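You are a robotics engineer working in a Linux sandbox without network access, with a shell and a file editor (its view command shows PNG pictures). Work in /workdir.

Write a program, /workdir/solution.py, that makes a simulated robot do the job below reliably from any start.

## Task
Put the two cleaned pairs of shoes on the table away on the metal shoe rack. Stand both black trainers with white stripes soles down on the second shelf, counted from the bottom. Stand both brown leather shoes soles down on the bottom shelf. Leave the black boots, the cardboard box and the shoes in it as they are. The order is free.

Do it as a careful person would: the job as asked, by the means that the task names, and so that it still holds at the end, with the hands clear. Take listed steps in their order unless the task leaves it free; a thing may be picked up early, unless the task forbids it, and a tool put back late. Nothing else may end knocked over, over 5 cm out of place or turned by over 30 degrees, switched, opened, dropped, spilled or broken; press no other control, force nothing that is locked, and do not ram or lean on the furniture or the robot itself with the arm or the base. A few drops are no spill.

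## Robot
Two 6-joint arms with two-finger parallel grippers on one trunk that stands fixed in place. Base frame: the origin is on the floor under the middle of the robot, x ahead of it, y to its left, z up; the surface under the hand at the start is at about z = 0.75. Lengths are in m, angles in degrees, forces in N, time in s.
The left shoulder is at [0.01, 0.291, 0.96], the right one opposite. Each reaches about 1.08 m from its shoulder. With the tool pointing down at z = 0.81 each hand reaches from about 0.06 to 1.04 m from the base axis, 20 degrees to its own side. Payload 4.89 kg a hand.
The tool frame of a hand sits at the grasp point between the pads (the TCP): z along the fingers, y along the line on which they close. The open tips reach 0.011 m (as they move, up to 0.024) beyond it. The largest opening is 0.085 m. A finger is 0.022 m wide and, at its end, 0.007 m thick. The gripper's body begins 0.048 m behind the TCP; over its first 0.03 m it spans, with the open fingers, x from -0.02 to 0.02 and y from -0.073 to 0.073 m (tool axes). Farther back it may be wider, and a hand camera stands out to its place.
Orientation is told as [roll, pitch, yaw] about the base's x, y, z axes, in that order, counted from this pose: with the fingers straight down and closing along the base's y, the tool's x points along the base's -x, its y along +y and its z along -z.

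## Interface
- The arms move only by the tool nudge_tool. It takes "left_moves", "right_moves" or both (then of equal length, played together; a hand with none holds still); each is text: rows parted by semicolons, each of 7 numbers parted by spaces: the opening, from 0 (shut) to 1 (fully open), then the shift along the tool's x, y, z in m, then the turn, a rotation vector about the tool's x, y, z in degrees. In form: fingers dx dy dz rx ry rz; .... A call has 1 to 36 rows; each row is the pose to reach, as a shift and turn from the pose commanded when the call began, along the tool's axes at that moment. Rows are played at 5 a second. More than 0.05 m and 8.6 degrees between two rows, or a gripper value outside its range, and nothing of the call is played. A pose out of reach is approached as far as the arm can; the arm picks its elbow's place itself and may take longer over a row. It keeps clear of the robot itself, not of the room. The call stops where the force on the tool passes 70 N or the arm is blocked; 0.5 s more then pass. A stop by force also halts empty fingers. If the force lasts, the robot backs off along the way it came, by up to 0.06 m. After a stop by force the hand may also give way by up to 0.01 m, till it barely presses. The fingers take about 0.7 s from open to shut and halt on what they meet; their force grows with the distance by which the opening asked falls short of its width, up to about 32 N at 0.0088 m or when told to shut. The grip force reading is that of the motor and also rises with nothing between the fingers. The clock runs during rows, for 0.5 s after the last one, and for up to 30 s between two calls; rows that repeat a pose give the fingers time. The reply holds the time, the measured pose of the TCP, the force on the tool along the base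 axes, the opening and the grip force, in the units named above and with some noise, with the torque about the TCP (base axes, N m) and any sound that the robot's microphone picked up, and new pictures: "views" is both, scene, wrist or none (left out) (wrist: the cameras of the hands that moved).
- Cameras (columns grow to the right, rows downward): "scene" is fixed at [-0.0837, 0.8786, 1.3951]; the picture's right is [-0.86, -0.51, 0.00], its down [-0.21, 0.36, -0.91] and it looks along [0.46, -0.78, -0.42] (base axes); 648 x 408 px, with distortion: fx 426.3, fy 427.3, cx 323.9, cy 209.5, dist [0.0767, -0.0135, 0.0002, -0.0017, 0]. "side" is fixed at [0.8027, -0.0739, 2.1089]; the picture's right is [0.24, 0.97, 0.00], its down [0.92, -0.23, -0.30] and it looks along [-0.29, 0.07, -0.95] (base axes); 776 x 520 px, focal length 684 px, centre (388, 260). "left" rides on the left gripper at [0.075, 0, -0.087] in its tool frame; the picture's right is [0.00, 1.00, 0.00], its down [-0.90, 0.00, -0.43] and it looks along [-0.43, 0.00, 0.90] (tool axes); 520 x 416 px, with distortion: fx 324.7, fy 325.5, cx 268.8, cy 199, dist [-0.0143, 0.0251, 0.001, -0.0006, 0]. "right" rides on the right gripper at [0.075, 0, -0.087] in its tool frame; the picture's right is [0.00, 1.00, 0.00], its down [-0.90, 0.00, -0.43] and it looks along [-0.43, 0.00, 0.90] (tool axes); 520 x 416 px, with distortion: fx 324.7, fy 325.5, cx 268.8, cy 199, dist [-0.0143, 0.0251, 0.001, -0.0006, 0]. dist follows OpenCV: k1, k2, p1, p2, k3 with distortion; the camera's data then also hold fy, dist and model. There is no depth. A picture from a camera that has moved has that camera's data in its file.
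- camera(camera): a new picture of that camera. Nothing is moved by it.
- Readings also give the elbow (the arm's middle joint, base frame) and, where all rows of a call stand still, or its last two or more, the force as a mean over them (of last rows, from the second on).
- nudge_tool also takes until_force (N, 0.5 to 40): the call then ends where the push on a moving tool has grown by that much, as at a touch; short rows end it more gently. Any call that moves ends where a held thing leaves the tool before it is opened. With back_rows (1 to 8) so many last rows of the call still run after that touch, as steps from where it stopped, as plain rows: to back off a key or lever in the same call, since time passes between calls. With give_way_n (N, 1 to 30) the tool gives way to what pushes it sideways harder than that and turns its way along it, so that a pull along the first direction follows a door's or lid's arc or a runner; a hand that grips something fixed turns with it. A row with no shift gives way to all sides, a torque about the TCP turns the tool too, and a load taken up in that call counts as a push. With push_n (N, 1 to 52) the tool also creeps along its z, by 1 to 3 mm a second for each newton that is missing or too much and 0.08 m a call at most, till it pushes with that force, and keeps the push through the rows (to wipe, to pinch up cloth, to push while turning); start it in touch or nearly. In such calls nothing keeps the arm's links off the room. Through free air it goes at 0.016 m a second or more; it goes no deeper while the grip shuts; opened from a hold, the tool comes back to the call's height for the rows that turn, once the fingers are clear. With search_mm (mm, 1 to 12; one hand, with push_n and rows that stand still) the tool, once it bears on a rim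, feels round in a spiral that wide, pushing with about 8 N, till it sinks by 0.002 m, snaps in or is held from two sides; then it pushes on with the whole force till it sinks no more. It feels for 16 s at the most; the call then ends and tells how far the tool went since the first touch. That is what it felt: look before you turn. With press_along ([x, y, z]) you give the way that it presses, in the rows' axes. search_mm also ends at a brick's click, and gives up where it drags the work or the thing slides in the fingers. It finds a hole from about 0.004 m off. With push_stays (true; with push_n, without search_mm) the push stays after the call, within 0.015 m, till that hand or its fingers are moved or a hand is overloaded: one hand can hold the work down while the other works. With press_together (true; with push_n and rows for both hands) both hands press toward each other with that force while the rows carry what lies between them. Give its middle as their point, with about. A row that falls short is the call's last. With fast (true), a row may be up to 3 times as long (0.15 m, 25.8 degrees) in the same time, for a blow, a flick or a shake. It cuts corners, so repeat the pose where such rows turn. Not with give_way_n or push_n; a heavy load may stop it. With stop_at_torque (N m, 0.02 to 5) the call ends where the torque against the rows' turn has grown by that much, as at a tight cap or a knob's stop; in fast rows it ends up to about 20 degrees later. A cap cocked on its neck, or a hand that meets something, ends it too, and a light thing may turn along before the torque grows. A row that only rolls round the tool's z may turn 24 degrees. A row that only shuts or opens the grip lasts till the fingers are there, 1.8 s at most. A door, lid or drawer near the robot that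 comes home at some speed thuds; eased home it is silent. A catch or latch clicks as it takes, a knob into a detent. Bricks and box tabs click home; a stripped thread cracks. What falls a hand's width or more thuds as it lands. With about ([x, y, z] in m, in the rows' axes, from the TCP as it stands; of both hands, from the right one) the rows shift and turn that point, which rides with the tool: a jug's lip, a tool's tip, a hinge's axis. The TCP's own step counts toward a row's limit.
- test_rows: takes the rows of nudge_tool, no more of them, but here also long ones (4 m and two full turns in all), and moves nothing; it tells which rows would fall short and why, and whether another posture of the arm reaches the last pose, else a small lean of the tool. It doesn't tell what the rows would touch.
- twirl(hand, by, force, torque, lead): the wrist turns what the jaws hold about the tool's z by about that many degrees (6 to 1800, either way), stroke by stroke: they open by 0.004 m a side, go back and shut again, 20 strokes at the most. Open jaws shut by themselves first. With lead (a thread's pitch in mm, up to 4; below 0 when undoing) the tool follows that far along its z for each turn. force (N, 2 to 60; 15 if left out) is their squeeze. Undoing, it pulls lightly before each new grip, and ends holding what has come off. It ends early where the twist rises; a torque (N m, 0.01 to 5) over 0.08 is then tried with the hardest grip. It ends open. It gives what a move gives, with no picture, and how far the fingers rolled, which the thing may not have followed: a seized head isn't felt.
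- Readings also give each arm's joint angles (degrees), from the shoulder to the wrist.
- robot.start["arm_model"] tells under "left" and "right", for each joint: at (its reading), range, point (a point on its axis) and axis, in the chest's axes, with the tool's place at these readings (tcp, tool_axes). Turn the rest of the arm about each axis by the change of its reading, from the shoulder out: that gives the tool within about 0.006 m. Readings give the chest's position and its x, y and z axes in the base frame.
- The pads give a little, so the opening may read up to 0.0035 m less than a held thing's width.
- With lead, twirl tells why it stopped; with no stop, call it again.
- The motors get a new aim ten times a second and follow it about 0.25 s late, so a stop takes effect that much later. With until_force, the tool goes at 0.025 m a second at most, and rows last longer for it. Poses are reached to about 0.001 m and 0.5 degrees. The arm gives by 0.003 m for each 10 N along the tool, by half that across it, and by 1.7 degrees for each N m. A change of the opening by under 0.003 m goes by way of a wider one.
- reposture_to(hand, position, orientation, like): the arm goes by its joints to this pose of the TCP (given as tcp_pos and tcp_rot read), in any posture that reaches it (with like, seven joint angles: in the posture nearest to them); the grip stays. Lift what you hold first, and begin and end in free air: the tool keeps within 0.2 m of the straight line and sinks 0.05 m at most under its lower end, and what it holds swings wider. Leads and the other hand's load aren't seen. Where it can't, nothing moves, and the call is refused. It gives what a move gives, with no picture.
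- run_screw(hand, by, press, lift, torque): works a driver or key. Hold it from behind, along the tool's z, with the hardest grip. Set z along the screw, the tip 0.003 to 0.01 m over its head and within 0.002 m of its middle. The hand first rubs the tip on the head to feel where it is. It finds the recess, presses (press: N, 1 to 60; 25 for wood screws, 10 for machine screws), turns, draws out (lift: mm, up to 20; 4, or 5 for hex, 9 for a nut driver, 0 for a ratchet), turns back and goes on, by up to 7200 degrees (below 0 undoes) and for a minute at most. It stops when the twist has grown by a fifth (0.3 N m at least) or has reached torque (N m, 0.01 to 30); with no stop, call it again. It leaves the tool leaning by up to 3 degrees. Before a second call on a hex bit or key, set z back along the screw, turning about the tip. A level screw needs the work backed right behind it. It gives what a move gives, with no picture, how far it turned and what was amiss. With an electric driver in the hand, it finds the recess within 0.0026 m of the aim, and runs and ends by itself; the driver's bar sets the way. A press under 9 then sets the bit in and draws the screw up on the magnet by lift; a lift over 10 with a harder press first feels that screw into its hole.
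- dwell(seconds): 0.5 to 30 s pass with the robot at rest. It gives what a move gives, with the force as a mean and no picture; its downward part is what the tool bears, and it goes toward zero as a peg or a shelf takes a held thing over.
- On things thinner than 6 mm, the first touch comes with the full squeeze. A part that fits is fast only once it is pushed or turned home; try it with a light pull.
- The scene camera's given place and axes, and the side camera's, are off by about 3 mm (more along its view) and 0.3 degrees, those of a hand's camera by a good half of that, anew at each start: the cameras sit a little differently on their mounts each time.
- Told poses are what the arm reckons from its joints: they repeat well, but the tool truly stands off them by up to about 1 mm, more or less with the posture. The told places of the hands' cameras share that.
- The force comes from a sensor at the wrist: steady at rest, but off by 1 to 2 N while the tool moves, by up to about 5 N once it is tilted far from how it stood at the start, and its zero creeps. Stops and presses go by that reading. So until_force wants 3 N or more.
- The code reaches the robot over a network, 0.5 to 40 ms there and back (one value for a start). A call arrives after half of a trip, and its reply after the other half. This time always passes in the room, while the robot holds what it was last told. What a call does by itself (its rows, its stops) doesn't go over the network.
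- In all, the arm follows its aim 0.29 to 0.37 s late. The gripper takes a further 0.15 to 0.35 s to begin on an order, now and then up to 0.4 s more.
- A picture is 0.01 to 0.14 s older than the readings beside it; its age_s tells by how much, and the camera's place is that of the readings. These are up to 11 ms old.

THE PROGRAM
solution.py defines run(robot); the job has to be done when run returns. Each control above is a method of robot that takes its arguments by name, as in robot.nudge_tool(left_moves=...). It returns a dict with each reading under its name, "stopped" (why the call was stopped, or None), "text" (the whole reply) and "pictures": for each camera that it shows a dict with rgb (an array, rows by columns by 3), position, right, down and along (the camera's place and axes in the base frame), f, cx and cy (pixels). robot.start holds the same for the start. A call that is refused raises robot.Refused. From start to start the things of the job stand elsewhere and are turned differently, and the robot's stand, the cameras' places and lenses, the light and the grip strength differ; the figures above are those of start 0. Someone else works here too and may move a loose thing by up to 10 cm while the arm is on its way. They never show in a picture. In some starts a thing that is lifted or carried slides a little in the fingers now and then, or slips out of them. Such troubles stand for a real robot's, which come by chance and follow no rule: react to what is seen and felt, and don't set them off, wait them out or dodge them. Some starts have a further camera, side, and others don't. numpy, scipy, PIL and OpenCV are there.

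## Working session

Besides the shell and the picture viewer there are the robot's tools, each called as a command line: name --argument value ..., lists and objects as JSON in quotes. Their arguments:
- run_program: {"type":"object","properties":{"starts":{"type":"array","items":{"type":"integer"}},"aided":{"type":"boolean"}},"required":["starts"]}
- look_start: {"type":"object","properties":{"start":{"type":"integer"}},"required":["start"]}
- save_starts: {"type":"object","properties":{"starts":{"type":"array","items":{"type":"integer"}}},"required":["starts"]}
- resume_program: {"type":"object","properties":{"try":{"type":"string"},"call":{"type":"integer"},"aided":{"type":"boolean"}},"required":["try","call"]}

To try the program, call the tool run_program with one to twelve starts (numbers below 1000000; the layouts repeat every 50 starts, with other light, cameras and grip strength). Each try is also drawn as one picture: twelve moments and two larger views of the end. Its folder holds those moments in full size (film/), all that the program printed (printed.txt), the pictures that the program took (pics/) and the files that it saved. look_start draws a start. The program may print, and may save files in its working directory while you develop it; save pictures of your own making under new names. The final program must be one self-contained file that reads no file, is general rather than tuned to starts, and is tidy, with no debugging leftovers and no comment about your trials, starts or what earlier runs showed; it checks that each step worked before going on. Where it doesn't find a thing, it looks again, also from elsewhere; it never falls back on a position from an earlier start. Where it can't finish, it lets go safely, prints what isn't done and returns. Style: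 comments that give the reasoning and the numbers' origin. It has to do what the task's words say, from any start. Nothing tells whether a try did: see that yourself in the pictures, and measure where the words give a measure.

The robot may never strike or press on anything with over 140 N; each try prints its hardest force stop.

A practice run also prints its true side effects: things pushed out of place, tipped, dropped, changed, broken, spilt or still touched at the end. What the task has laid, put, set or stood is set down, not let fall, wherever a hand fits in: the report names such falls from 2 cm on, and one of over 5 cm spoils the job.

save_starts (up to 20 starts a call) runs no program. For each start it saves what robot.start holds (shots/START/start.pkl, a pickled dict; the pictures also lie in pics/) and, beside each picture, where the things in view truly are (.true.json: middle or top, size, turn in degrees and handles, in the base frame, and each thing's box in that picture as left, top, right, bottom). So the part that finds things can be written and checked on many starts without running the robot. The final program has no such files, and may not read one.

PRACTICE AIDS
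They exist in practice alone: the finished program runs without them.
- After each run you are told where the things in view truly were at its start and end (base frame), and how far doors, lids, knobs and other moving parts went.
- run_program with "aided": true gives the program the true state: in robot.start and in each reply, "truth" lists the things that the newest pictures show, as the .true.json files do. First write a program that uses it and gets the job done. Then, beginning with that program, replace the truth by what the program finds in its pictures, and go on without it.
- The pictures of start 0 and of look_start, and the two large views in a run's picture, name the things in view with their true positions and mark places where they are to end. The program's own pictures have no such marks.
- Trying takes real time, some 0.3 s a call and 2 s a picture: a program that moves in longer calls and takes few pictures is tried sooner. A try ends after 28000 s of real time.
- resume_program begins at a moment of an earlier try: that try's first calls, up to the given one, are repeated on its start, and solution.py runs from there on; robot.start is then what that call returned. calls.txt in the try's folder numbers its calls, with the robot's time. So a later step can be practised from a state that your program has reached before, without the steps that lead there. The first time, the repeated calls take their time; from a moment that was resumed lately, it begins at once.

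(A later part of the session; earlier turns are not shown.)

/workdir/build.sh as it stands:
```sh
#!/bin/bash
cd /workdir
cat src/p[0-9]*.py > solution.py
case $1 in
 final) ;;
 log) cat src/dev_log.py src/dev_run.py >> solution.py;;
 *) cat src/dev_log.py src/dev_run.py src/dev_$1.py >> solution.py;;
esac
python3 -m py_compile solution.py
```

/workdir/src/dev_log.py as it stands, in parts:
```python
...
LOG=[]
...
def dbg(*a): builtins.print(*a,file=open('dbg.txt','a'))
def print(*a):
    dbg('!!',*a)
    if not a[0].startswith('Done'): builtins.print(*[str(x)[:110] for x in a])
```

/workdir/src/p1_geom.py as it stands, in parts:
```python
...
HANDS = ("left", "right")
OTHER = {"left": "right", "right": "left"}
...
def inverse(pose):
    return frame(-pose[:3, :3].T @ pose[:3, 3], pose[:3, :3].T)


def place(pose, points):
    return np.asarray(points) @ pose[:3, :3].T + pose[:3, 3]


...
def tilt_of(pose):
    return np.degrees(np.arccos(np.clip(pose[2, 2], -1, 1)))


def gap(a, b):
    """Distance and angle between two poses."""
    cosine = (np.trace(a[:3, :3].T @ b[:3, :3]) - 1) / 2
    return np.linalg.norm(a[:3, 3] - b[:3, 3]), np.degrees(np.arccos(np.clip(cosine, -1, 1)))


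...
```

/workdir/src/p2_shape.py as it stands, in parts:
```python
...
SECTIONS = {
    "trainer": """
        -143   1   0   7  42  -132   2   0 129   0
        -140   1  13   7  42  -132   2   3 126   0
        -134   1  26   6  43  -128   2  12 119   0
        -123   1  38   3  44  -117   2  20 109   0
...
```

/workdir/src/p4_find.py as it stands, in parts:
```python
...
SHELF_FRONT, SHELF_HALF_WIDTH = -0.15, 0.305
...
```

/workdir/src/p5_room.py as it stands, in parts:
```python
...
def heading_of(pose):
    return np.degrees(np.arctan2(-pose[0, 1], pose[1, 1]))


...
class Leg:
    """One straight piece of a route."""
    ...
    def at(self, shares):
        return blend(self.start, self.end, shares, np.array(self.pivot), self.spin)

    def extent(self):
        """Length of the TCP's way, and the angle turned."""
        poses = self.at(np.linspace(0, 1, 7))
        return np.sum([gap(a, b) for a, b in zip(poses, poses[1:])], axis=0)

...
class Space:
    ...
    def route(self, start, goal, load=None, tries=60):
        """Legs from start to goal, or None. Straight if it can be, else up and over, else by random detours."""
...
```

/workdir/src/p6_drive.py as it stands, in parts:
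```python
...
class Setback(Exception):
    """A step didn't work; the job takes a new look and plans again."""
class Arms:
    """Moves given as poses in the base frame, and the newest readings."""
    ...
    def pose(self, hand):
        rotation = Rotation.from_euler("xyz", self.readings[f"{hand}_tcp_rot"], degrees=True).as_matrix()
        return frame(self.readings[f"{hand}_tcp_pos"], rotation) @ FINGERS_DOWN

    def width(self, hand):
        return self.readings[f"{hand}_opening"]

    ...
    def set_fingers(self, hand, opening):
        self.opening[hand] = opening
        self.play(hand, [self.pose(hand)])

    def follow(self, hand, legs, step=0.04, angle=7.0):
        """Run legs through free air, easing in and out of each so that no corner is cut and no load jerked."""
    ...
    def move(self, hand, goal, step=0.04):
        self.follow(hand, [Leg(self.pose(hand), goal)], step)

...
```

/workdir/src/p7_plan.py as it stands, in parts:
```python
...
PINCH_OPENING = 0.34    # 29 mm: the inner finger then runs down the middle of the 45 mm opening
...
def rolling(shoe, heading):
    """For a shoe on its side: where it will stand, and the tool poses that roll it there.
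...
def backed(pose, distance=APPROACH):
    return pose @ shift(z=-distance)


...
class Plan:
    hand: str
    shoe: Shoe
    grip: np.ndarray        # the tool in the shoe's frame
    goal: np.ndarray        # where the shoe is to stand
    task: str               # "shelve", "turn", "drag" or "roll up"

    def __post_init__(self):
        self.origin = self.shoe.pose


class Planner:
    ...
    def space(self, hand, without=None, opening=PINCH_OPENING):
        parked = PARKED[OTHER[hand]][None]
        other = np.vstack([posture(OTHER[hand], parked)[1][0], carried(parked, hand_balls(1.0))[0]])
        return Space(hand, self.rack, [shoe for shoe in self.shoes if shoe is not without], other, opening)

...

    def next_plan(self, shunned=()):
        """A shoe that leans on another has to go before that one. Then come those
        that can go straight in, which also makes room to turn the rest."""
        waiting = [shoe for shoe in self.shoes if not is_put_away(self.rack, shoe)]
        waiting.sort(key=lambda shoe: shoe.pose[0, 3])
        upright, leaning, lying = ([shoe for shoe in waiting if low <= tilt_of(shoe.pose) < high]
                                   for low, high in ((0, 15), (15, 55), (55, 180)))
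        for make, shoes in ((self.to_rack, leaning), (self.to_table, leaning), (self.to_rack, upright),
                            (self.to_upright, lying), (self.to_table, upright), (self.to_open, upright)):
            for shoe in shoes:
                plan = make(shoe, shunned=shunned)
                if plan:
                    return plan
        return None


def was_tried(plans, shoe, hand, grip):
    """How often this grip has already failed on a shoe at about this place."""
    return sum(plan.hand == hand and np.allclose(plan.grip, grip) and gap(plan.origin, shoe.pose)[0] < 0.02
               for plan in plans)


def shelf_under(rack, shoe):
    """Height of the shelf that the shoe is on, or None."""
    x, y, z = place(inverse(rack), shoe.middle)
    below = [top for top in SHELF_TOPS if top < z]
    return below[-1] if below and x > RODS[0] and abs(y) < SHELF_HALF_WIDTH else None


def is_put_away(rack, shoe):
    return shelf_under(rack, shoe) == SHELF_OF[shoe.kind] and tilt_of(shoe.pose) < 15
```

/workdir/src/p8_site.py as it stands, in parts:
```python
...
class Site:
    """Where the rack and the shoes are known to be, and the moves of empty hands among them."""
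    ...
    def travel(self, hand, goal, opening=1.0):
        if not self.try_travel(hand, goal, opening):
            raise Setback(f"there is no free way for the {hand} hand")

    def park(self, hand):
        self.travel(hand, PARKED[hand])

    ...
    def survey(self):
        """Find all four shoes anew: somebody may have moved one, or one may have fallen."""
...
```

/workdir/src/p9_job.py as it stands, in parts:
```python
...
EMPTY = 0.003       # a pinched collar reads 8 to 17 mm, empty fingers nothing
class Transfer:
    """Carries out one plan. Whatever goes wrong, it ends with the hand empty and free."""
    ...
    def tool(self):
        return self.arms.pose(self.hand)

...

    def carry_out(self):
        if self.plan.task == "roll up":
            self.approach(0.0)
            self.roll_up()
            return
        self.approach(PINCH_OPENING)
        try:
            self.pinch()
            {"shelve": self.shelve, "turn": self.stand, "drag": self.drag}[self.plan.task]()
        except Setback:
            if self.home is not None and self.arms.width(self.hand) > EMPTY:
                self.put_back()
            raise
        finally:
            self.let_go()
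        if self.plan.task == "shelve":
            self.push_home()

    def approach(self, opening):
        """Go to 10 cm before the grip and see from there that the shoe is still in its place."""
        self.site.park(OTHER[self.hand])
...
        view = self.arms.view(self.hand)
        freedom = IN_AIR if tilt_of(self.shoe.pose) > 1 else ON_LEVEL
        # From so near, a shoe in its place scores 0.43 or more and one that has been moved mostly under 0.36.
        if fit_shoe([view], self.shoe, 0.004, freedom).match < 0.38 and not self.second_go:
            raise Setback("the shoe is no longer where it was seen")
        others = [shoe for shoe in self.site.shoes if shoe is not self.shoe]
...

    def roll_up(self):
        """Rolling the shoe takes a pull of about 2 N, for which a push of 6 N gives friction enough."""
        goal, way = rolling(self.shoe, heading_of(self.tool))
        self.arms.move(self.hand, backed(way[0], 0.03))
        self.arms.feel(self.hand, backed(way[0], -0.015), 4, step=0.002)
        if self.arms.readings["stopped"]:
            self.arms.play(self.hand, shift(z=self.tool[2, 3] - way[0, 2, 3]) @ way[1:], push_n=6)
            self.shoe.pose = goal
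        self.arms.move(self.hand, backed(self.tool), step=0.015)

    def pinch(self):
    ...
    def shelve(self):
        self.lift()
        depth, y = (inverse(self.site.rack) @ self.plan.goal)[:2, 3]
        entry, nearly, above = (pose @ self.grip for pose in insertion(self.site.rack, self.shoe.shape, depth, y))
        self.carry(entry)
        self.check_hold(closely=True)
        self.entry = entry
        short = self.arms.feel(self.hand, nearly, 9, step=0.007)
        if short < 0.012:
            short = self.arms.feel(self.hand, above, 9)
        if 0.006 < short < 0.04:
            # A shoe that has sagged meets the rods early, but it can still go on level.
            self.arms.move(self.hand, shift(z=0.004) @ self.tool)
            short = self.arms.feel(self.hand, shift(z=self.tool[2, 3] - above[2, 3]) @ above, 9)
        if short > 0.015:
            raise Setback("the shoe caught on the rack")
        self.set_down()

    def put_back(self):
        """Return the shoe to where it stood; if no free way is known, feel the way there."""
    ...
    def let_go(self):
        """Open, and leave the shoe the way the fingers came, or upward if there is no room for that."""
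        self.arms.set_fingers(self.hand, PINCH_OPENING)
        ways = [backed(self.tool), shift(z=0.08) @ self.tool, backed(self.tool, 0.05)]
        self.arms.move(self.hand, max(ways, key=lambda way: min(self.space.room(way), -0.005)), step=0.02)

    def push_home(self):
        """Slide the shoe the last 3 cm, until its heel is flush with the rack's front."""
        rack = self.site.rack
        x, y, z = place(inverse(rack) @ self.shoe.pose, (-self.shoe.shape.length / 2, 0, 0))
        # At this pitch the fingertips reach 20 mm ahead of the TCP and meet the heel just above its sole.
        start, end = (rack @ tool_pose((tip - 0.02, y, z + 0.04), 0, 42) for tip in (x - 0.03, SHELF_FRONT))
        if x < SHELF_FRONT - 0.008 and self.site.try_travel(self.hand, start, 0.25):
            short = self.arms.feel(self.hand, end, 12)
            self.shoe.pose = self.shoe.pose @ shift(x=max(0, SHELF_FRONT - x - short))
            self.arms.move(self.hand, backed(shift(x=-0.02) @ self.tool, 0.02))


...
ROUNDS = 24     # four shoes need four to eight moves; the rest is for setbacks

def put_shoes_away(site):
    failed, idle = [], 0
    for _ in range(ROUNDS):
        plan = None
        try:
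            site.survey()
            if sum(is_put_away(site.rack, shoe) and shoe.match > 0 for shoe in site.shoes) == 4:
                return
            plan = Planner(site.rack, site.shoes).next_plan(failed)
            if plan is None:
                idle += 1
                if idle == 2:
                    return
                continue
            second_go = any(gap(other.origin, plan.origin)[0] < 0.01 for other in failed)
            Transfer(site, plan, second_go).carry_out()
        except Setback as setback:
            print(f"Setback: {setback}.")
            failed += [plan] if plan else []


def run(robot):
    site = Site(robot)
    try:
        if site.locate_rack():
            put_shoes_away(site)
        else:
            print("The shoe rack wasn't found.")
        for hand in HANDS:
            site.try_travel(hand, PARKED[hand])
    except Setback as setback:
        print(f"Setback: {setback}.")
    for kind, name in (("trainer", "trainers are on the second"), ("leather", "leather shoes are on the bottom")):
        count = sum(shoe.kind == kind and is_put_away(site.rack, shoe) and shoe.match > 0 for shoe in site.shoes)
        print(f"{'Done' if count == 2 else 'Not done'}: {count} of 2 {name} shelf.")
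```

```bash
cd /workdir
python3 - <<'E'
p=open('src/p7_plan.py').read()
p=p.replace('''    def next_plan(self, shunned=()):''','''    def to_flush(self, shoe, shunned=()):
        """A plan that pushes a shoe on its shelf farther in, if its heel juts out by more than 3 cm."""
        if heel_of(self.rack, shoe)[0] < SHELF_FRONT - 0.03:
            for hand in HANDS if shoe.pose[1, 3] > 0 else HANDS[::-1]:
                if not was_tried(shunned, shoe, hand, np.eye(4)):
                    return Plan(hand, shoe, np.eye(4), shoe.pose, "push")
        return None

    def next_plan(self, shunned=()):''')
a=p.index('        """A shoe that leans on another'); b=p.index('            for shoe in shoes:\n                plan = make')
p=p[:a]+'''        """A shoe that leans on another has to go before that one. Then come those
        that can go straight in, which also makes room to deal with the rest."""
        shelved = [shoe for shoe in self.shoes if is_put_away(self.rack, shoe)]
        waiting = sorted((shoe for shoe in self.shoes if shoe not in shelved), key=lambda shoe: shoe.pose[0, 3])
        upright, leaning, lying = ([shoe for shoe in waiting if low <= tilt_of(shoe.pose) < high]
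                                   for low, high in ((0, 15), (15, 55), (55, 180)))
        for make, shoes in ((self.to_rack, leaning), (self.to_table, leaning), (self.to_flush, shelved),
                            (self.to_rack, upright), (self.to_upright, lying), (self.to_table, upright),
                            (self.to_open, upright + leaning)):
'''+p[b:]
p=p.replace('''def shelf_under(rack, shoe):''','''def heel_of(rack, shoe):
    return place(inverse(rack) @ shoe.pose, (-shoe.shape.length / 2, 0, 0))


def shelf_under(rack, shoe):''')
p=p.replace('"shelve", "turn", "drag" or "roll up"','"shelve", "turn", "drag", "roll up" or "push"')
open('src/p7_plan.py','w').write(p)

p=open('src/p9_job.py').read()
a=p.index('    def carry_out'); b=p.index('    def approach')
p=p[:a]+'''    def carry_out(self):
        self.site.park(OTHER[self.hand])
        if self.plan.task == "roll up":
            self.roll_up()
        elif self.plan.task != "push":
            self.move_by_collar({"shelve": self.shelve, "turn": self.stand, "drag": self.drag}[self.plan.task])
        if self.plan.task in ("shelve", "push"):
            self.push_home()

    def move_by_collar(self, move):
        self.approach(PINCH_OPENING)
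        try:
            self.pinch()
            move()
        except Setback:
            if self.home is not None and self.arms.width(self.hand) > EMPTY:
                self.put_back()
            raise
        finally:
            self.let_go()

'''+p[b:]
p=p.replace('''        self.site.park(OTHER[self.hand])
        self.site.travel(self.hand, backed(''','''        self.site.travel(self.hand, backed(''')
p=p.replace('''        goal, way = rolling(self.shoe, heading_of(self.tool))''','''        self.approach(0.0)
        goal, way = rolling(self.shoe, heading_of(self.tool))''')
p=p.replace('''        self.entry = entry
        short =''','''        self.entry = entry
        self.shoe.pose = self.plan.goal     # should it slip out from here on, it is looked for on the shelf too
        short =''')
p=p.replace('''        x, y, z = place(inverse(rack) @ self.shoe.pose, (-self.shoe.shape.length / 2, 0, 0))
''','''        x, y, z = heel_of(rack, self.shoe)
''')
a=p.index('def put_shoes_away'); b=p.index('def run(robot)')
p=p[:a]+'''def count_done(site, kind):
    return sum(shoe.kind == kind and shoe.match > 0 and is_put_away(site.rack, shoe) for shoe in site.shoes)


def put_shoes_away(site):
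    """Look, make one move, and look again, until the pictures show all four shoes in their places."""
    tried, idle = [], 0
    for _ in range(ROUNDS):
        try:
            site.survey()
            plan = Planner(site.rack, site.shoes).next_plan(tried)
            idle = 0 if plan else idle + 1
            if plan:
                second_go = any(gap(other.origin, plan.origin)[0] < 0.01 for other in tried)
                tried.append(plan)
                Transfer(site, plan, second_go).carry_out()
            elif idle == 2 or all(count_done(site, kind) == 2 for kind in SECTIONS):
                return
        except Setback as setback:
            print(f"Setback: {setback}.")


'''+p[b:]
p=p.replace('''        count = sum(shoe.kind == kind and is_put_away(site.rack, shoe) and shoe.match > 0 for shoe in site.shoes)
''','''        count = count_done(site, kind)
''')
open('src/p9_job.py','w').write(p)
E
sed -n 1,130p src/p9_job.py
```

```text
# --------------------------------------------------------------------------
# Moving one shoe
# --------------------------------------------------------------------------

EMPTY = 0.003       # a pinched collar reads 8 to 17 mm, empty fingers nothing


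class Transfer:
    """Carries out one plan. Whatever goes wrong, it ends with the hand empty and free."""

    def __init__(self, site, plan, second_go):
        self.site, self.arms, self.plan = site, site.arms, plan
        self.hand, self.shoe, self.grip = plan.hand, plan.shoe, plan.grip
        self.second_go = second_go      # the shoe was doubted here before, and then found here again
        self.home = None                # the tool's pose where it lifted the shoe
        self.entry = None               # the tool's pose in front of the rack, while it is farther in
        self.width = 0.0

    @property
    def tool(self):
        return self.arms.pose(self.hand)

    @property
    def space(self):
        return self.site.space(self.hand, without=self.shoe)

    @property
    def load(self):
        return load_balls(self.shoe.shape, inverse(self.grip))

    def carry_out(self):
        self.site.park(OTHER[self.hand])
        if self.plan.task == "roll up":
            self.roll_up()
        elif self.plan.task != "push":
            self.move_by_collar({"shelve": self.shelve, "turn": self.stand, "drag": self.drag}[self.plan.task])
        if self.plan.task in ("shelve", "push"):
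            self.push_home()

    def move_by_collar(self, move):
        self.approach(PINCH_OPENING)
        try:
            self.pinch()
            move()
        except Setback:
            if self.home is not None and self.arms.width(self.hand) > EMPTY:
                self.put_back()
            raise
        finally:
            self.let_go()

    def approach(self, opening):
        """Go to 10 cm before the grip and see from there that the shoe is still in its place."""
        self.site.travel(self.hand, backed(self.shoe.pose @ self.grip), opening)
        view = self.arms.view(self.hand)
        freedom = IN_AIR if tilt_of(self.shoe.pose) > 1 else ON_LEVEL
        # From so near, a shoe in its place scores 0.43 or more and one that has been moved mostly under 0.36.
        if fit_shoe([view], self.shoe, 0.004, freedom).match < 0.38 and not self.second_go:
            raise Setback("the shoe is no longer where it was seen")
        others = [shoe for shoe in self.site.shoes if shoe is not self.shoe]
        self.shoe.pose = fit_shoe(self.site.views + [view], self.shoe, 0.004, freedom, others).pose

    def roll_up(self):
        """Rolling the shoe takes a pull of about 2 N, for which a push of 6 N gives friction enough."""
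        self.approach(0.0)
        goal, way = rolling(self.shoe, heading_of(self.tool))
        self.arms.move(self.hand, backed(way[0], 0.03))
        self.arms.feel(self.hand, backed(way[0], -0.015), 4, step=0.002)
        if self.arms.readings["stopped"]:
            self.arms.play(self.hand, shift(z=self.tool[2, 3] - way[0, 2, 3]) @ way[1:], push_n=6)
            self.shoe.pose = goal
        self.arms.move(self.hand, backed(self.tool), step=0.015)

    def pinch(self):
        goal = self.shoe.pose @ self.grip
        self.arms.move(self.hand, backed(goal, 0.075))
        # A knuckle may come to rest on the heel 1 cm early; the pads are 4 cm long, so that will do.
        if self.arms.feel(self.hand, goal, 6, step=0.005) > 0.014:
            raise Setback("the fingers met something above the collar")
        if self.arms.readings["stopped"]:
            self.arms.move(self.hand, backed(self.tool, 0.003))
        self.arms.set_fingers(self.hand, 0.0)
        self.width = self.arms.width(self.hand)
        if not 0.004 < self.width < 0.022:
            raise Setback("the fingers didn't close on the collar")
        self.grip = inverse(self.shoe.pose) @ self.tool

    def drag(self):
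        """Only the heel is raised a little; the toe may trail on the table."""
        goal = shift(*(self.plan.goal - self.plan.origin)[:3, 3]) @ self.tool
        self.arms.move(self.hand, shift(z=0.008) @ self.tool)
        short = self.arms.feel(self.hand, shift(z=0.008) @ goal, 12)
        self.set_down()
        if short > 0.015:
            raise Setback("the shoe caught on something")

    def lift(self):
        self.home = self.tool
        raised = self.space.clear_above(self.tool, self.load)
        self.arms.move(self.hand, shift(z=0.1) @ self.tool if raised is None else raised, step=0.025)
        self.check_hold()

    def carry(self, goal):
        legs = None if goal is None else self.space.route(self.tool, goal, self.load)
        if legs is None:
            raise Setback("there is no free way for the shoe")
        self.arms.follow(self.hand, legs, step=0.035, angle=6.5)

    def see_load(self):
        """How the shoe really hangs, seen from the side by the other hand; None if that can't be told."""
        self.shoe.pose = self.tool @ inverse(self.grip)
        side = 1 if self.hand == "left" else -1
        views = self.site.look(OTHER[self.hand], self.shoe.middle,
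                               [(side * heading, elevation, distance) for distance in (0.38, 0.46)
                                for elevation in (40, 55, 70) for heading in (75, 55, 35)])
        self.site.park(OTHER[self.hand])
        seen = fit_shoe(views, self.shoe, 0.03, IN_AIR)
        return seen if seen.match > GOOD_MATCH else None

    def check_hold(self, closely=False):
        """The collar's thickness varies, so a slide mostly changes the opening; a picture tells how far it went."""
        width, self.width = self.width, self.arms.width(self.hand)
        changed = abs(width - self.width) > 0.001
        if self.width > EMPTY and (closely or changed):
            seen = self.see_load()
            if seen:
                ends = np.outer((-0.1, 0.12), (1, 0, 0))
                heel, toe = place(seen.pose, ends) - place(self.shoe.pose, ends)
                # The way into the rack leaves this much room under the heel and about the toe.
                if heel[2] < -0.012 or np.linalg.norm(toe) > 0.03:
```

```bash
cd /workdir && cat > src/dev_stress.py <<'E'
_done=set(); _S={}
def _drop(t,where):
    a=t.arms; _done.add(t.shoe.kind)
    dbg('DROP',t.shoe.kind,where,(inverse(t.site.rack)@t.tool@inverse(t.grip))[:3,3].round(3))
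    a.set_fingers(t.hand,.3); a.robot.dwell(seconds=1); a.set_fingers(t.hand,0.0)
def _mode(t):
    if 'r' not in _S: _S['r']=np.random.default_rng(int(t.arms.robot.start['left_tcp_pos'][0]*1e4)); _S['in']=_S['r'].choice(['trainer','trainer','leather'])
    return None if t.shoe.kind in _done else ('in' if t.shoe.kind==_S['in'] else 'carry')
_feel=Arms.feel
def feel(self,hand,goal,force,step=0.004):
    f=sys._getframe(1); t=f.f_locals.get('self')
    if f.f_code.co_name=='shelve' and _mode(t)=='in':
        s=_S['r'].uniform(.3,1); _feel(self,hand,Leg(self.pose(hand),goal).at([s])[0],force,step); _drop(t,f'in {s:.2f}')
        return max(gap(self.pose(hand),goal)[0],.05)
    return _feel(self,hand,goal,force,step)
Arms.feel=feel
_carry=Transfer.carry
def carry(t,goal):
    if goal is not None and sys._getframe(1).f_code.co_name=='shelve' and _mode(t)=='carry':
        legs=t.space.route(t.tool,goal,t.load)
        if legs:
            k=int(np.argmax([l.extent()[0] for l in legs])); s=_S['r'].uniform(.2,.9); l=legs[k]
            t.arms.follow(t.hand,legs[:k]+[Leg(l.start,l.at([s])[0],l.pivot,l.spin*s)],step=.035,angle=6.5); _drop(t,f'carry {s:.2f}')
            raise Setback('dropped')
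    _carry(t,goal)
Transfer.carry=carry
_sv=Site.survey
def survey(s):
    _sv(s); K={'black trainer':'t','leather shoe':'l'}
    T={tuple(t['centre']):t for l in LOG[-4:] for t in l['truth'] or [] if t['name'] in K}.values()
    dbg('  TRUTH',*[f"{K[t['name']]}{(place(inverse(s.rack),t['centre'])*1000).round().astype(int)} yaw{t['yaw']} tilt{t['tilt']};" for t in T if t['tilt']>4])
Site.survey=survey
E
./build.sh stress && cp -r src bak/src_020; OMP_NUM_THREADS=1 timeout 100 python3 plantest2.py 0 1 2
```

```text
0 OK  8s X0.80 l0R>[-4] t146Lturn40(P10L6) l-100R>[-21] t40L>[19] t-76Rturn0(P-0L6) t0L>[3]
1 OK  3s X1.00 t38L>[19] l-84L>[-4] l0R>[-21] t-78Ldrag-78(P15L-10) t-78Lturn0(P-0L6) t0L>[3]
2 OK  0s X1.00 t112L>[19] l0R>[-4] l0R>[-21] t-78L>[3]
```

run_program --starts '[64,65,66,67,68,69,70,71,74,75,77,78]' --aided true

```text
start 64: the program ran to its end; ended at 810 s after 303 calls; force stops 0; side effects: none; picture: runs/020_start64/film.png
truly, at the start (base frame, m): black trainer middle [0.747, 0.099, 0.811], turned -89.0 degrees; second rack shelf top [0.998, -0.027, 1.046], turned -90.0 degrees; black trainer middle [0.553, 0.299, 0.811], turned 71.0 degrees; leather shoe middle [0.566, -0.133, 0.792], turned 177.0 degrees; bottom rack shelf top [0.998, -0.027, 0.871], turned -90.0 degrees; leather shoe middle [0.695, -0.252, 0.792], turned 0.0 degrees
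truly, at the end (base frame, m): black trainer middle [0.993, -0.001, 1.107], turned 3.0 degrees; second rack shelf top [0.998, -0.027, 1.046], turned -90.0 degrees; black trainer middle [0.994, 0.157, 1.107], turned -5.0 degrees; leather shoe middle [0.982, -0.241, 0.913], turned -3.0 degrees; bottom rack shelf top [0.998, -0.027, 0.871], turned -90.0 degrees; leather shoe middle [0.982, -0.07, 0.913], turned -1.0 degrees
truly, parts that move: front box flap turns from -245 (shut) to 0 (open) degrees: 0.1 at the start, 0.1 to 0.1 on the way, 0.1 at the end; right box flap turns from -255 (shut) to 0 (open) degrees: 0.1 at the start, 0.1 to 0.1 on the way, 0.1 at the end; scrubber handle turns from 0 (shut) to 80 (open) degrees: 14.9 at the start, 14.9 to 14.9 on the way, 14.9 at the end; back box flap turns from -95 (shut) to 0 (open) degrees: 0 at the start, 0 to 0 on the way, 0 at the end
Setback: the shoe caught on the rack.
Setback: the shoe is no longer where it was seen.
Setback: dropped.

start 65: the program ran to its end; ended at 818 s after 333 calls; force stops 0; side effects: none; picture: runs/020_start65/film.png
truly, at the start (base frame, m): black trainer middle [0.773, 0.135, 0.811], turned -76.0 degrees; second rack shelf top [0.998, -0.027, 1.046], turned -90.0 degrees; black trainer middle [0.533, 0.326, 0.811], turned -137.0 degrees; leather shoe middle [0.562, -0.022, 0.792], turned -86.0 degrees; bottom rack shelf top [0.998, -0.027, 0.871], turned -90.0 degrees; leather shoe middle [0.695, -0.252, 0.792], turned 0.0 degrees
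truly, at the end (base frame, m): black trainer middle [0.992, 0.011, 1.107], turned 3.0 degrees; black trainer middle [0.993, 0.169, 1.107], turned 2.0 degrees; leather shoe middle [0.98, -0.072, 0.913], turned 0.0 degrees; bottom rack shelf top [0.998, -0.027, 0.871], turned -90.0 degrees; leather shoe middle [0.98, 0.091, 0.913], turned -1.0 degrees
truly, parts that move: front box flap turns from -245 (shut) to 0 (open) degrees: 0.1 at the start, 0.1 to 0.1 on the way, 0.1 at the end; right box flap turns from -255 (shut) to 0 (open) degrees: 0.1 at the start, 0.1 to 0.1 on the way, 0.1 at the end; scrubber handle turns from 0 (shut) to 80 (open) degrees: 14.9 at the start, 14.9 to 14.9 on the way, 14.9 at the end; back box flap turns from -95 (shut) to 0 (open) degrees: 0 at the start, 0 to 0 on the way, 0 at the end
Setback: the shoe caught on the rack.
Setback: dropped.
Setback: the shoe is no longer where it was seen.

start 66: the program ran to its end; ended at 838 s after 304 calls; force stops 0; side effects: none; picture: runs/020_start66/film.png
truly, at the start (base frame, m): black trainer middle [0.773, 0.085, 0.811], turned -76.0 degrees; second rack shelf top [0.998, -0.077, 1.046], turned -90.0 degrees; black trainer middle [0.485, 0.283, 0.811], turned 86.0 degrees; leather shoe middle [0.597, -0.147, 0.792], turned 4.0 degrees; bottom rack shelf top [0.998, -0.077, 0.871], turned -90.0 degrees; leather shoe middle [0.695, -0.302, 0.792], turned 0.0 degrees
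truly, at the end (base frame, m): black trainer middle [0.991, -0.051, 1.107], turned 3.0 degrees; second rack shelf top [0.998, -0.077, 1.046], turned -90.0 degrees; black trainer middle [0.987, 0.109, 1.107], turned -3.0 degrees; leather shoe middle [0.982, -0.127, 0.913], turned -5.0 degrees; bottom rack shelf top [0.998, -0.077, 0.871], turned -90.0 degrees; leather shoe middle [0.977, 0.04, 0.913], turned 1.0 degrees
truly, parts that move: front box flap turns from -245 (shut) to 0 (open) degrees: 0.1 at the start, 0.1 to 0.1 on the way, 0.1 at the end; right box flap turns from -255 (shut) to 0 (open) degrees: 0.1 at the start, 0.1 to 0.1 on the way, 0.1 at the end; scrubber handle turns from 0 (shut) to 80 (open) degrees: 14.9 at the start, 14.8 to 14.9 on the way, 14.8 at the end
Setback: the shoe caught on the rack.
Setback: dropped.
Setback: the shoe has slid in the fingers.
Setback: the shoe is no longer where it was seen.

start 67: the program ran to its end; ended at 897 s after 357 calls; force stops 0; side effects: none; picture: runs/020_start67/film.png
truly, at the start (base frame, m): black trainer middle [0.623, 0.085, 0.811], turned -76.0 degrees; second rack shelf top [0.848, -0.077, 1.046], turned -90.0 degrees; black trainer middle [0.379, 0.336, 0.811], turned -2.0 degrees; leather shoe middle [0.342, -0.226, 0.792], turned 88.0 degrees; bottom rack shelf top [0.848, -0.077, 0.871], turned -90.0 degrees; leather shoe middle [0.545, -0.302, 0.792], turned 0.0 degrees; black boot middle [0.845, -0.213, 1.296], turned 3.0 degrees; black boot middle [0.845, -0.324, 1.296], turned -2.0 degrees; shoe rack middle [0.846, -0.081, 1.148], turned -90.0 degrees
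truly, at the end (base frame, m): black trainer middle [0.84, -0.049, 1.107], turned 3.0 degrees; second rack shelf top [0.848, -0.077, 1.046], turned -90.0 degrees; black trainer middle [0.84, 0.11, 1.107], turned -3.0 degrees; leather shoe middle [0.83, -0.125, 0.913], turned -2.0 degrees; bottom rack shelf top [0.848, -0.077, 0.871], turned -90.0 degrees; leather shoe middle [0.829, 0.042, 0.913], turned 1.0 degrees
truly, parts that move: front box flap turns from -245 (shut) to 0 (open) degrees: 0.1 at the start, 0.1 to 0.1 on the way, 0.1 at the end; right box flap turns from -255 (shut) to 0 (open) degrees: 0.1 at the start, 0.1 to 0.1 on the way, 0.1 at the end; scrubber handle turns from 0 (shut) to 80 (open) degrees: 14.9 at the start, 14.8 to 14.9 on the way, 14.8 at the end
Setback: the fingers met something above the collar.
Setback: the shoe caught on the rack.
Setback: the right hand fell short by 0.020 m and 4 degrees.
Setback: dropped.

start 68: the program ran to its end; ended at 772 s after 281 calls; force stops 0; side effects: none; picture: runs/020_start68/film.png
truly, at the start (base frame, m): black trainer middle [0.773, 0.135, 0.811], turned -76.0 degrees; second rack shelf top [0.998, -0.027, 1.046], turned -90.0 degrees; black trainer middle [0.54, 0.048, 0.811], turned 162.0 degrees; leather shoe middle [0.478, -0.201, 0.792], turned 89.0 degrees; bottom rack shelf top [0.998, -0.027, 0.871], turned -90.0 degrees; leather shoe middle [0.695, -0.252, 0.792], turned 0.0 degrees
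truly, at the end (base frame, m): black trainer middle [0.991, 0.178, 1.107], turned 4.0 degrees; second rack shelf top [0.998, -0.027, 1.046], turned -90.0 degrees; black trainer middle [0.991, 0.006, 1.107], turned 4.0 degrees; leather shoe middle [0.98, -0.068, 0.913], turned 1.0 degrees; bottom rack shelf top [0.998, -0.027, 0.871], turned -90.0 degrees; leather shoe middle [0.978, 0.102, 0.913], turned 1.0 degrees
truly, parts that move: front box flap turns from -245 (shut) to 0 (open) degrees: 0.1 at the start, 0.1 to 0.1 on the way, 0.1 at the end; right box flap turns from -255 (shut) to 0 (open) degrees: 0.1 at the start, 0.1 to 0.1 on the way, 0.1 at the end; back box flap turns from -95 (shut) to 0 (open) degrees: 0 at the start, 0 to 0 on the way, 0 at the end
Setback: the shoe caught on the rack.
Setback: dropped.

start 69: the program ran to its end; ended at 787 s after 286 calls; force stops 0; side effects: none; picture: runs/020_start69/film.png
truly, at the start (base frame, m): black trainer middle [0.723, 0.135, 0.811], turned -76.0 degrees; second rack shelf top [0.948, -0.027, 1.046], turned -90.0 degrees; black trainer middle [0.461, 0.215, 0.811], turned 115.0 degrees; leather shoe middle [0.49, -0.151, 0.792], turned 0.0 degrees; bottom rack shelf top [0.948, -0.027, 0.871], turned -90.0 degrees; leather shoe middle [0.64, -0.321, 0.792], turned -22.0 degrees
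truly, at the end (base frame, m): black trainer middle [0.941, 0.166, 1.107], turned -1.0 degrees; second rack shelf top [0.948, -0.027, 1.046], turned -90.0 degrees; black trainer middle [0.942, 0.006, 1.107], turned 3.0 degrees; leather shoe middle [0.931, -0.07, 0.913], turned 0.0 degrees; bottom rack shelf top [0.948, -0.027, 0.871], turned -90.0 degrees; leather shoe middle [0.93, 0.094, 0.913], turned 0.0 degrees
truly, parts that move: front box flap turns from -245 (shut) to 0 (open) degrees: 0.1 at the start, 0.1 to 0.1 on the way, 0.1 at the end; right box flap turns from -255 (shut) to 0 (open) degrees: 0.1 at the start, 0.1 to 0.1 on the way, 0.1 at the end
Setback: dropped.
Setback: the shoe caught on the rack.
Setback: the shoe has slid in the fingers.

start 70: the program ran to its end; ended at 674 s after 252 calls; force stops 0; side effects: none; picture: runs/020_start70/film.png
truly, at the start (base frame, m): black trainer middle [0.732, 0.168, 0.811], turned -91.0 degrees; second rack shelf top [0.998, -0.027, 1.046], turned -90.0 degrees; black trainer middle [0.533, 0.137, 0.811], turned -48.0 degrees; leather shoe middle [0.54, -0.151, 0.792], turned 0.0 degrees; bottom rack shelf top [0.998, -0.027, 0.871], turned -90.0 degrees; leather shoe middle [0.695, -0.252, 0.792], turned 0.0 degrees
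truly, at the end (base frame, m): black trainer middle [0.991, 0.0, 1.107], turned 4.0 degrees; black trainer middle [0.992, 0.159, 1.107], turned -4.0 degrees; leather shoe middle [0.978, -0.077, 0.913], turned -4.0 degrees; bottom rack shelf top [0.998, -0.027, 0.871], turned -90.0 degrees; leather shoe middle [0.978, -0.244, 0.913], turned -1.0 degrees
truly, parts that move: front box flap turns from -245 (shut) to 0 (open) degrees: 0.1 at the start, 0.1 to 0.1 on the way, 0.1 at the end; right box flap turns from -255 (shut) to 0 (open) degrees: 0.1 at the start, 0.1 to 0.1 on the way, 0.1 at the end; scrubber handle turns from 0 (shut) to 80 (open) degrees: 14.9 at the start, 14.8 to 14.9 on the way, 14.8 at the end
Setback: the shoe caught on the rack.
Setback: dropped.

start 71: the program ran to its end; ended at 1003 s after 328 calls; force stops 0; side effects: school tipped; school was dropped, not set down; picture: runs/020_start71/film.png
truly, at the start (base frame, m): black trainer middle [0.757, 0.1, 0.811], turned 85.0 degrees; second rack shelf top [0.998, -0.027, 1.046], turned -90.0 degrees; black trainer middle [0.587, 0.226, 0.811], turned -94.0 degrees; leather shoe middle [0.573, -0.127, 0.792], turned 178.0 degrees; bottom rack shelf top [0.998, -0.027, 0.871], turned -90.0 degrees; leather shoe middle [0.695, -0.252, 0.792], turned 0.0 degrees
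truly, at the end (base frame, m): black trainer middle [0.993, 0.006, 1.107], turned 5.0 degrees; second rack shelf top [0.998, -0.027, 1.046], turned -90.0 degrees; black trainer middle [0.994, 0.163, 1.107], turned -2.0 degrees; leather shoe middle [0.982, -0.237, 0.913], turned -3.0 degrees; bottom rack shelf top [0.998, -0.027, 0.871], turned -90.0 degrees; leather shoe middle [0.772, -0.222, 0.785], turned 80.0 degrees
truly, parts that move: front box flap turns from -245 (shut) to 0 (open) degrees: 0.1 at the start, 0.1 to 0.1 on the way, 0.1 at the end; right box flap turns from -255 (shut) to 0 (open) degrees: 0.1 at the start, 0.1 to 0.1 on the way, 0.1 at the end; scrubber handle turns from 0 (shut) to 80 (open) degrees: 14.9 at the start, 14.9 to 14.9 on the way, 14.9 at the end
Setback: the shoe caught on the rack.
Setback: the right arm was stopped: stopped in row 3 (right hand): the held thing left the tool; the commanded
Setback: dropped.
Setback: the right hand fell short by 0.022 m and 5 degrees.
Not done: 1 of 2 leather shoes are on the bottom shelf.

start 74: the program ran to its end; ended at 686 s after 253 calls; force stops 0; side effects: none; picture: runs/020_start74/film.png
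truly, at the start (base frame, m): black trainer middle [0.773, 0.135, 0.811], turned -76.0 degrees; second rack shelf top [0.998, -0.027, 1.046], turned -90.0 degrees; black trainer middle [0.499, 0.288, 0.811], turned -107.0 degrees; leather shoe middle [0.549, -0.023, 0.792], turned 99.0 degrees; bottom rack shelf top [0.998, -0.027, 0.871], turned -90.0 degrees; leather shoe middle [0.686, -0.303, 0.792], turned -6.0 degrees
truly, at the end (base frame, m): black trainer middle [0.99, 0.008, 1.107], turned 3.0 degrees; second rack shelf top [0.998, -0.027, 1.046], turned -90.0 degrees; black trainer middle [0.99, 0.166, 1.107], turned 0.0 degrees; leather shoe middle [0.98, -0.071, 0.913], turned 1.0 degrees; bottom rack shelf top [0.998, -0.027, 0.871], turned -90.0 degrees; leather shoe middle [0.979, -0.238, 0.913], turned 0.0 degrees
truly, parts that move: front box flap turns from -245 (shut) to 0 (open) degrees: 0.1 at the start, 0.1 to 0.1 on the way, 0.1 at the end; right box flap turns from -255 (shut) to 0 (open) degrees: 0.1 at the start, 0.1 to 0.1 on the way, 0.1 at the end; scrubber handle turns from 0 (shut) to 80 (open) degrees: 14.9 at the start, 14.9 to 14.9 on the way, 14.9 at the end; back box flap turns from -95 (shut) to 0 (open) degrees: 0 at the start, 0 to 0 on the way, 0 at the end
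Setback: the shoe caught on the rack.
Setback: dropped.

start 75: the program ran to its end; ended at 635 s after 244 calls; force stops 0; side effects: none; picture: runs/020_start75/film.png
truly, at the start (base frame, m): black trainer middle [0.773, 0.135, 0.811], turned -76.0 degrees; second rack shelf top [0.998, -0.027, 1.046], turned -90.0 degrees; black trainer middle [0.529, 0.282, 0.811], turned 126.0 degrees; leather shoe middle [0.54, -0.151, 0.792], turned 0.0 degrees; bottom rack shelf top [0.998, -0.027, 0.871], turned -90.0 degrees; leather shoe middle [0.695, -0.252, 0.792], turned 0.0 degrees
truly, at the end (base frame, m): black trainer middle [0.992, 0.17, 1.107], turned 5.0 degrees; second rack shelf top [0.998, -0.027, 1.046], turned -90.0 degrees; black trainer middle [0.992, 0.0, 1.107], turned 2.0 degrees; leather shoe middle [0.981, -0.242, 0.913], turned -3.0 degrees; bottom rack shelf top [0.998, -0.027, 0.871], turned -90.0 degrees; leather shoe middle [0.981, -0.096, 0.913], turned 1.0 degrees
truly, parts that move: front box flap turns from -245 (shut) to 0 (open) degrees: 0.1 at the start, 0.1 to 0.1 on the way, 0.1 at the end; right box flap turns from -255 (shut) to 0 (open) degrees: 0.1 at the start, 0.1 to 0.1 on the way, 0.1 at the end; scrubber handle turns from 0 (shut) to 80 (open) degrees: 14.9 at the start, 14.9 to 14.9 on the way, 14.9 at the end; back box flap turns from -95 (shut) to 0 (open) degrees: 0 at the start, 0 to 0 on the way, 0 at the end
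Setback: the shoe caught on the rack.
Setback: dropped.

start 77: the program ran to its end; ended at 1628 s after 532 calls; force stops 0; side effects: none; picture: runs/020_start77/film.png
truly, at the start (base frame, m): black trainer middle [0.713, 0.062, 0.811], turned -91.0 degrees; second rack shelf top [0.998, -0.077, 1.046], turned -90.0 degrees; black trainer middle [0.487, 0.063, 0.811], turned 85.0 degrees; leather shoe middle [0.498, -0.317, 0.792], turned 90.0 degrees; bottom rack shelf top [0.998, -0.077, 0.871], turned -90.0 degrees; leather shoe middle [0.695, -0.302, 0.792], turned 0.0 degrees
truly, at the end (base frame, m): black trainer middle [0.991, 0.123, 1.107], turned 3.0 degrees; second rack shelf top [1.013, -0.076, 1.046], turned -92.0 degrees; black trainer middle [0.99, -0.044, 1.107], turned 3.0 degrees; leather shoe middle [0.992, -0.113, 0.913], turned 0.0 degrees; bottom rack shelf top [1.013, -0.076, 0.871], turned -92.0 degrees; leather shoe middle [0.987, -0.277, 0.913], turned -1.0 degrees
truly, parts that move: front box flap turns from -245 (shut) to 0 (open) degrees: 0.1 at the start, 0.1 to 0.1 on the way, 0.1 at the end; right box flap turns from -255 (shut) to 0 (open) degrees: 0.1 at the start, 0.1 to 0.1 on the way, 0.1 at the end; scrubber handle turns from 0 (shut) to 80 (open) degrees: 14.8 at the start, 14.8 to 14.8 on the way, 14.8 at the end; back box flap turns from -95 (shut) to 0 (open) degrees: 0 at the start, 0 to 0 on the way, 0 at the end
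Setback: the shoe caught on the rack.
Setback: dropped.
Setback: the left hand fell short by 0.028 m and 3 degrees.
Setback: the left hand fell short by 0.035 m and 3 degrees.
Setback: the shoe is no longer where it was seen.
Setback: the left hand fell short by 0.015 m and 2 degrees.

start 78: the program ran to its end; ended at 682 s after 252 calls; force stops 0; side effects: none; picture: runs/020_start78/film.png
truly, at the start (base frame, m): black trainer middle [0.74, 0.027, 0.811], turned 93.0 degrees; second rack shelf top [0.998, -0.077, 1.046], turned -90.0 degrees; black trainer middle [0.552, 0.263, 0.811], turned -94.0 degrees; leather shoe middle [0.555, -0.051, 0.792], turned 113.0 degrees; bottom rack shelf top [0.998, -0.077, 0.871], turned -90.0 degrees; leather shoe middle [0.695, -0.302, 0.792], turned 0.0 degrees
truly, at the end (base frame, m): black trainer middle [0.99, -0.039, 1.107], turned 5.0 degrees; second rack shelf top [0.998, -0.077, 1.046], turned -90.0 degrees; black trainer middle [0.993, 0.127, 1.107], turned 2.0 degrees; leather shoe middle [0.98, 0.048, 0.913], turned -2.0 degrees; bottom rack shelf top [0.998, -0.077, 0.871], turned -90.0 degrees; leather shoe middle [0.978, -0.112, 0.913], turned 3.0 degrees
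truly, parts that move: front box flap turns from -245 (shut) to 0 (open) degrees: 0.1 at the start, 0.1 to 0.1 on the way, 0.1 at the end; right box flap turns from -255 (shut) to 0 (open) degrees: 0.1 at the start, 0.1 to 0.1 on the way, 0.1 at the end; scrubber handle turns from 0 (shut) to 80 (open) degrees: 14.9 at the start, 14.8 to 14.9 on the way, 14.8 at the end; back box flap turns from -95 (shut) to 0 (open) degrees: 0 at the start, 0 to 0 on the way, 0 at the end
Setback: dropped.
Setback: the shoe is no longer where it was seen.
Setback: the shoe caught on the rack.
```

```bash
cd /workdir; grep -v "approach n5\|hold w\|closed w" runs/020_start71/dbg.txt | sed 's/stopped in row.*/STOP/; s/ m0.00//' | cut -c1-170 | tail -42
```

```text
   approach n1 m0.60 heel[0 1 0] toe[0 0 0] log38
   feel feel short1 w29.3 t356.2 
   PUT BACK t374.0
   feel feel short1 w11.5 t387.4 
   feel feel short15 w11.2 t394.7 STOP
!! Setback: the right hand fell short by 0.022 m and 5 degrees.
survey t457.0 log49 t+1(-8,186,1046|-2 m0.72) t-1(-243,125,750|85 m0.61)
  TRUTH l[-228 -197  785] yaw80.0 tilt161;
plan right t-1(-243,125,750|85 m0.61) [-0.068  0.029  0.087] shelve t-1(-50,21,1046|0) 
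   approach n1 m0.63 heel[-1  0  0] toe[-1  1  0] log49
   approach n9 m0.61 heel[0 0 0] toe[0 0 0] log49
   feel feel short1 w28.5 t494.8 
   see_load n1 m0.80 heel[ 0 -5  3] toe[-1 16  5] log50
   feel feel short1 w10.7 t525.7 
   feel feel short1 w10.7 t528.5 
   feel feel short15 w10.7 t530.6 STOP
   feel feel short1 w21.3 t542.7 
survey t605.1 log61 t+1(-8,186,1046|-3 m0.71) t-1(-9,29,1046|5 m0.74) l+1(-424,-94,750|174 m0.54)
  TRUTH l[-228 -197  785] yaw80.0 tilt161;
plan right l+1(-424,-94,750|174 m0.54) [-0.072 -0.028  0.055] turn l+1(-385,-80,750|0) 2nd
   approach n1 m0.59 heel[-1  2  0] toe[-1 -5  0] log61
   approach n9 m0.54 heel[0 0 0] toe[0 0 0] log61
   feel feel short1 w28.8 t651.7 
   feel feel short16 w10.0 t670.0 STOP
survey t729.3 log72 t+1(-8,186,1046|-3 m0.70) t-1(-9,30,1046|5 m0.72) l+1(-386,-82,750|-1 m0.52)
  TRUTH l[-228 -197  785] yaw80.0 tilt161;
plan right l+1(-386,-82,750|-1 m0.52) [-0.062  0.028  0.06 ] shelve l+1(-55,-208,871|0) 
   approach n1 m0.39 heel[-1  0  0] toe[-1  1  0] log72
   approach n9 m0.51 heel[0 0 0] toe[0 0 0] log72
   feel feel short1 w28.8 t762.8 
   see_load n1 m0.65 heel[-2 -3  5] toe[-2  2  7] log73
   feel feel short0 w14.5 t795.1 
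   feel feel short0 w14.5 t798.3 
   feel feel short15 w14.5 t800.4 STOP
   feel feel short1 w21.5 t811.1 
survey t886.0 log86 t+1(-8,187,1046|-2 m0.71) t-1(-9,30,1046|5 m0.73) l+1(-16,-213,871|-3 m0.64)
  TRUTH l[-228 -197  785] yaw80.0 tilt161;
survey t970.8 log98 t+1(-8,186,1046|-2 m0.72) t-1(-9,30,1046|5 m0.74) l+1(-16,-213,871|-3 m0.63)
  TRUTH l[-228 -197  785] yaw80.0 tilt161;
!! Done: 2 of 2 trainers are on the second shelf.
!! Not done: 1 of 2 leather shoes are on the bottom shelf.
wall 5483 cpu 215 {'nudge_tool': 5086, 'camera': 170} pics 98
```

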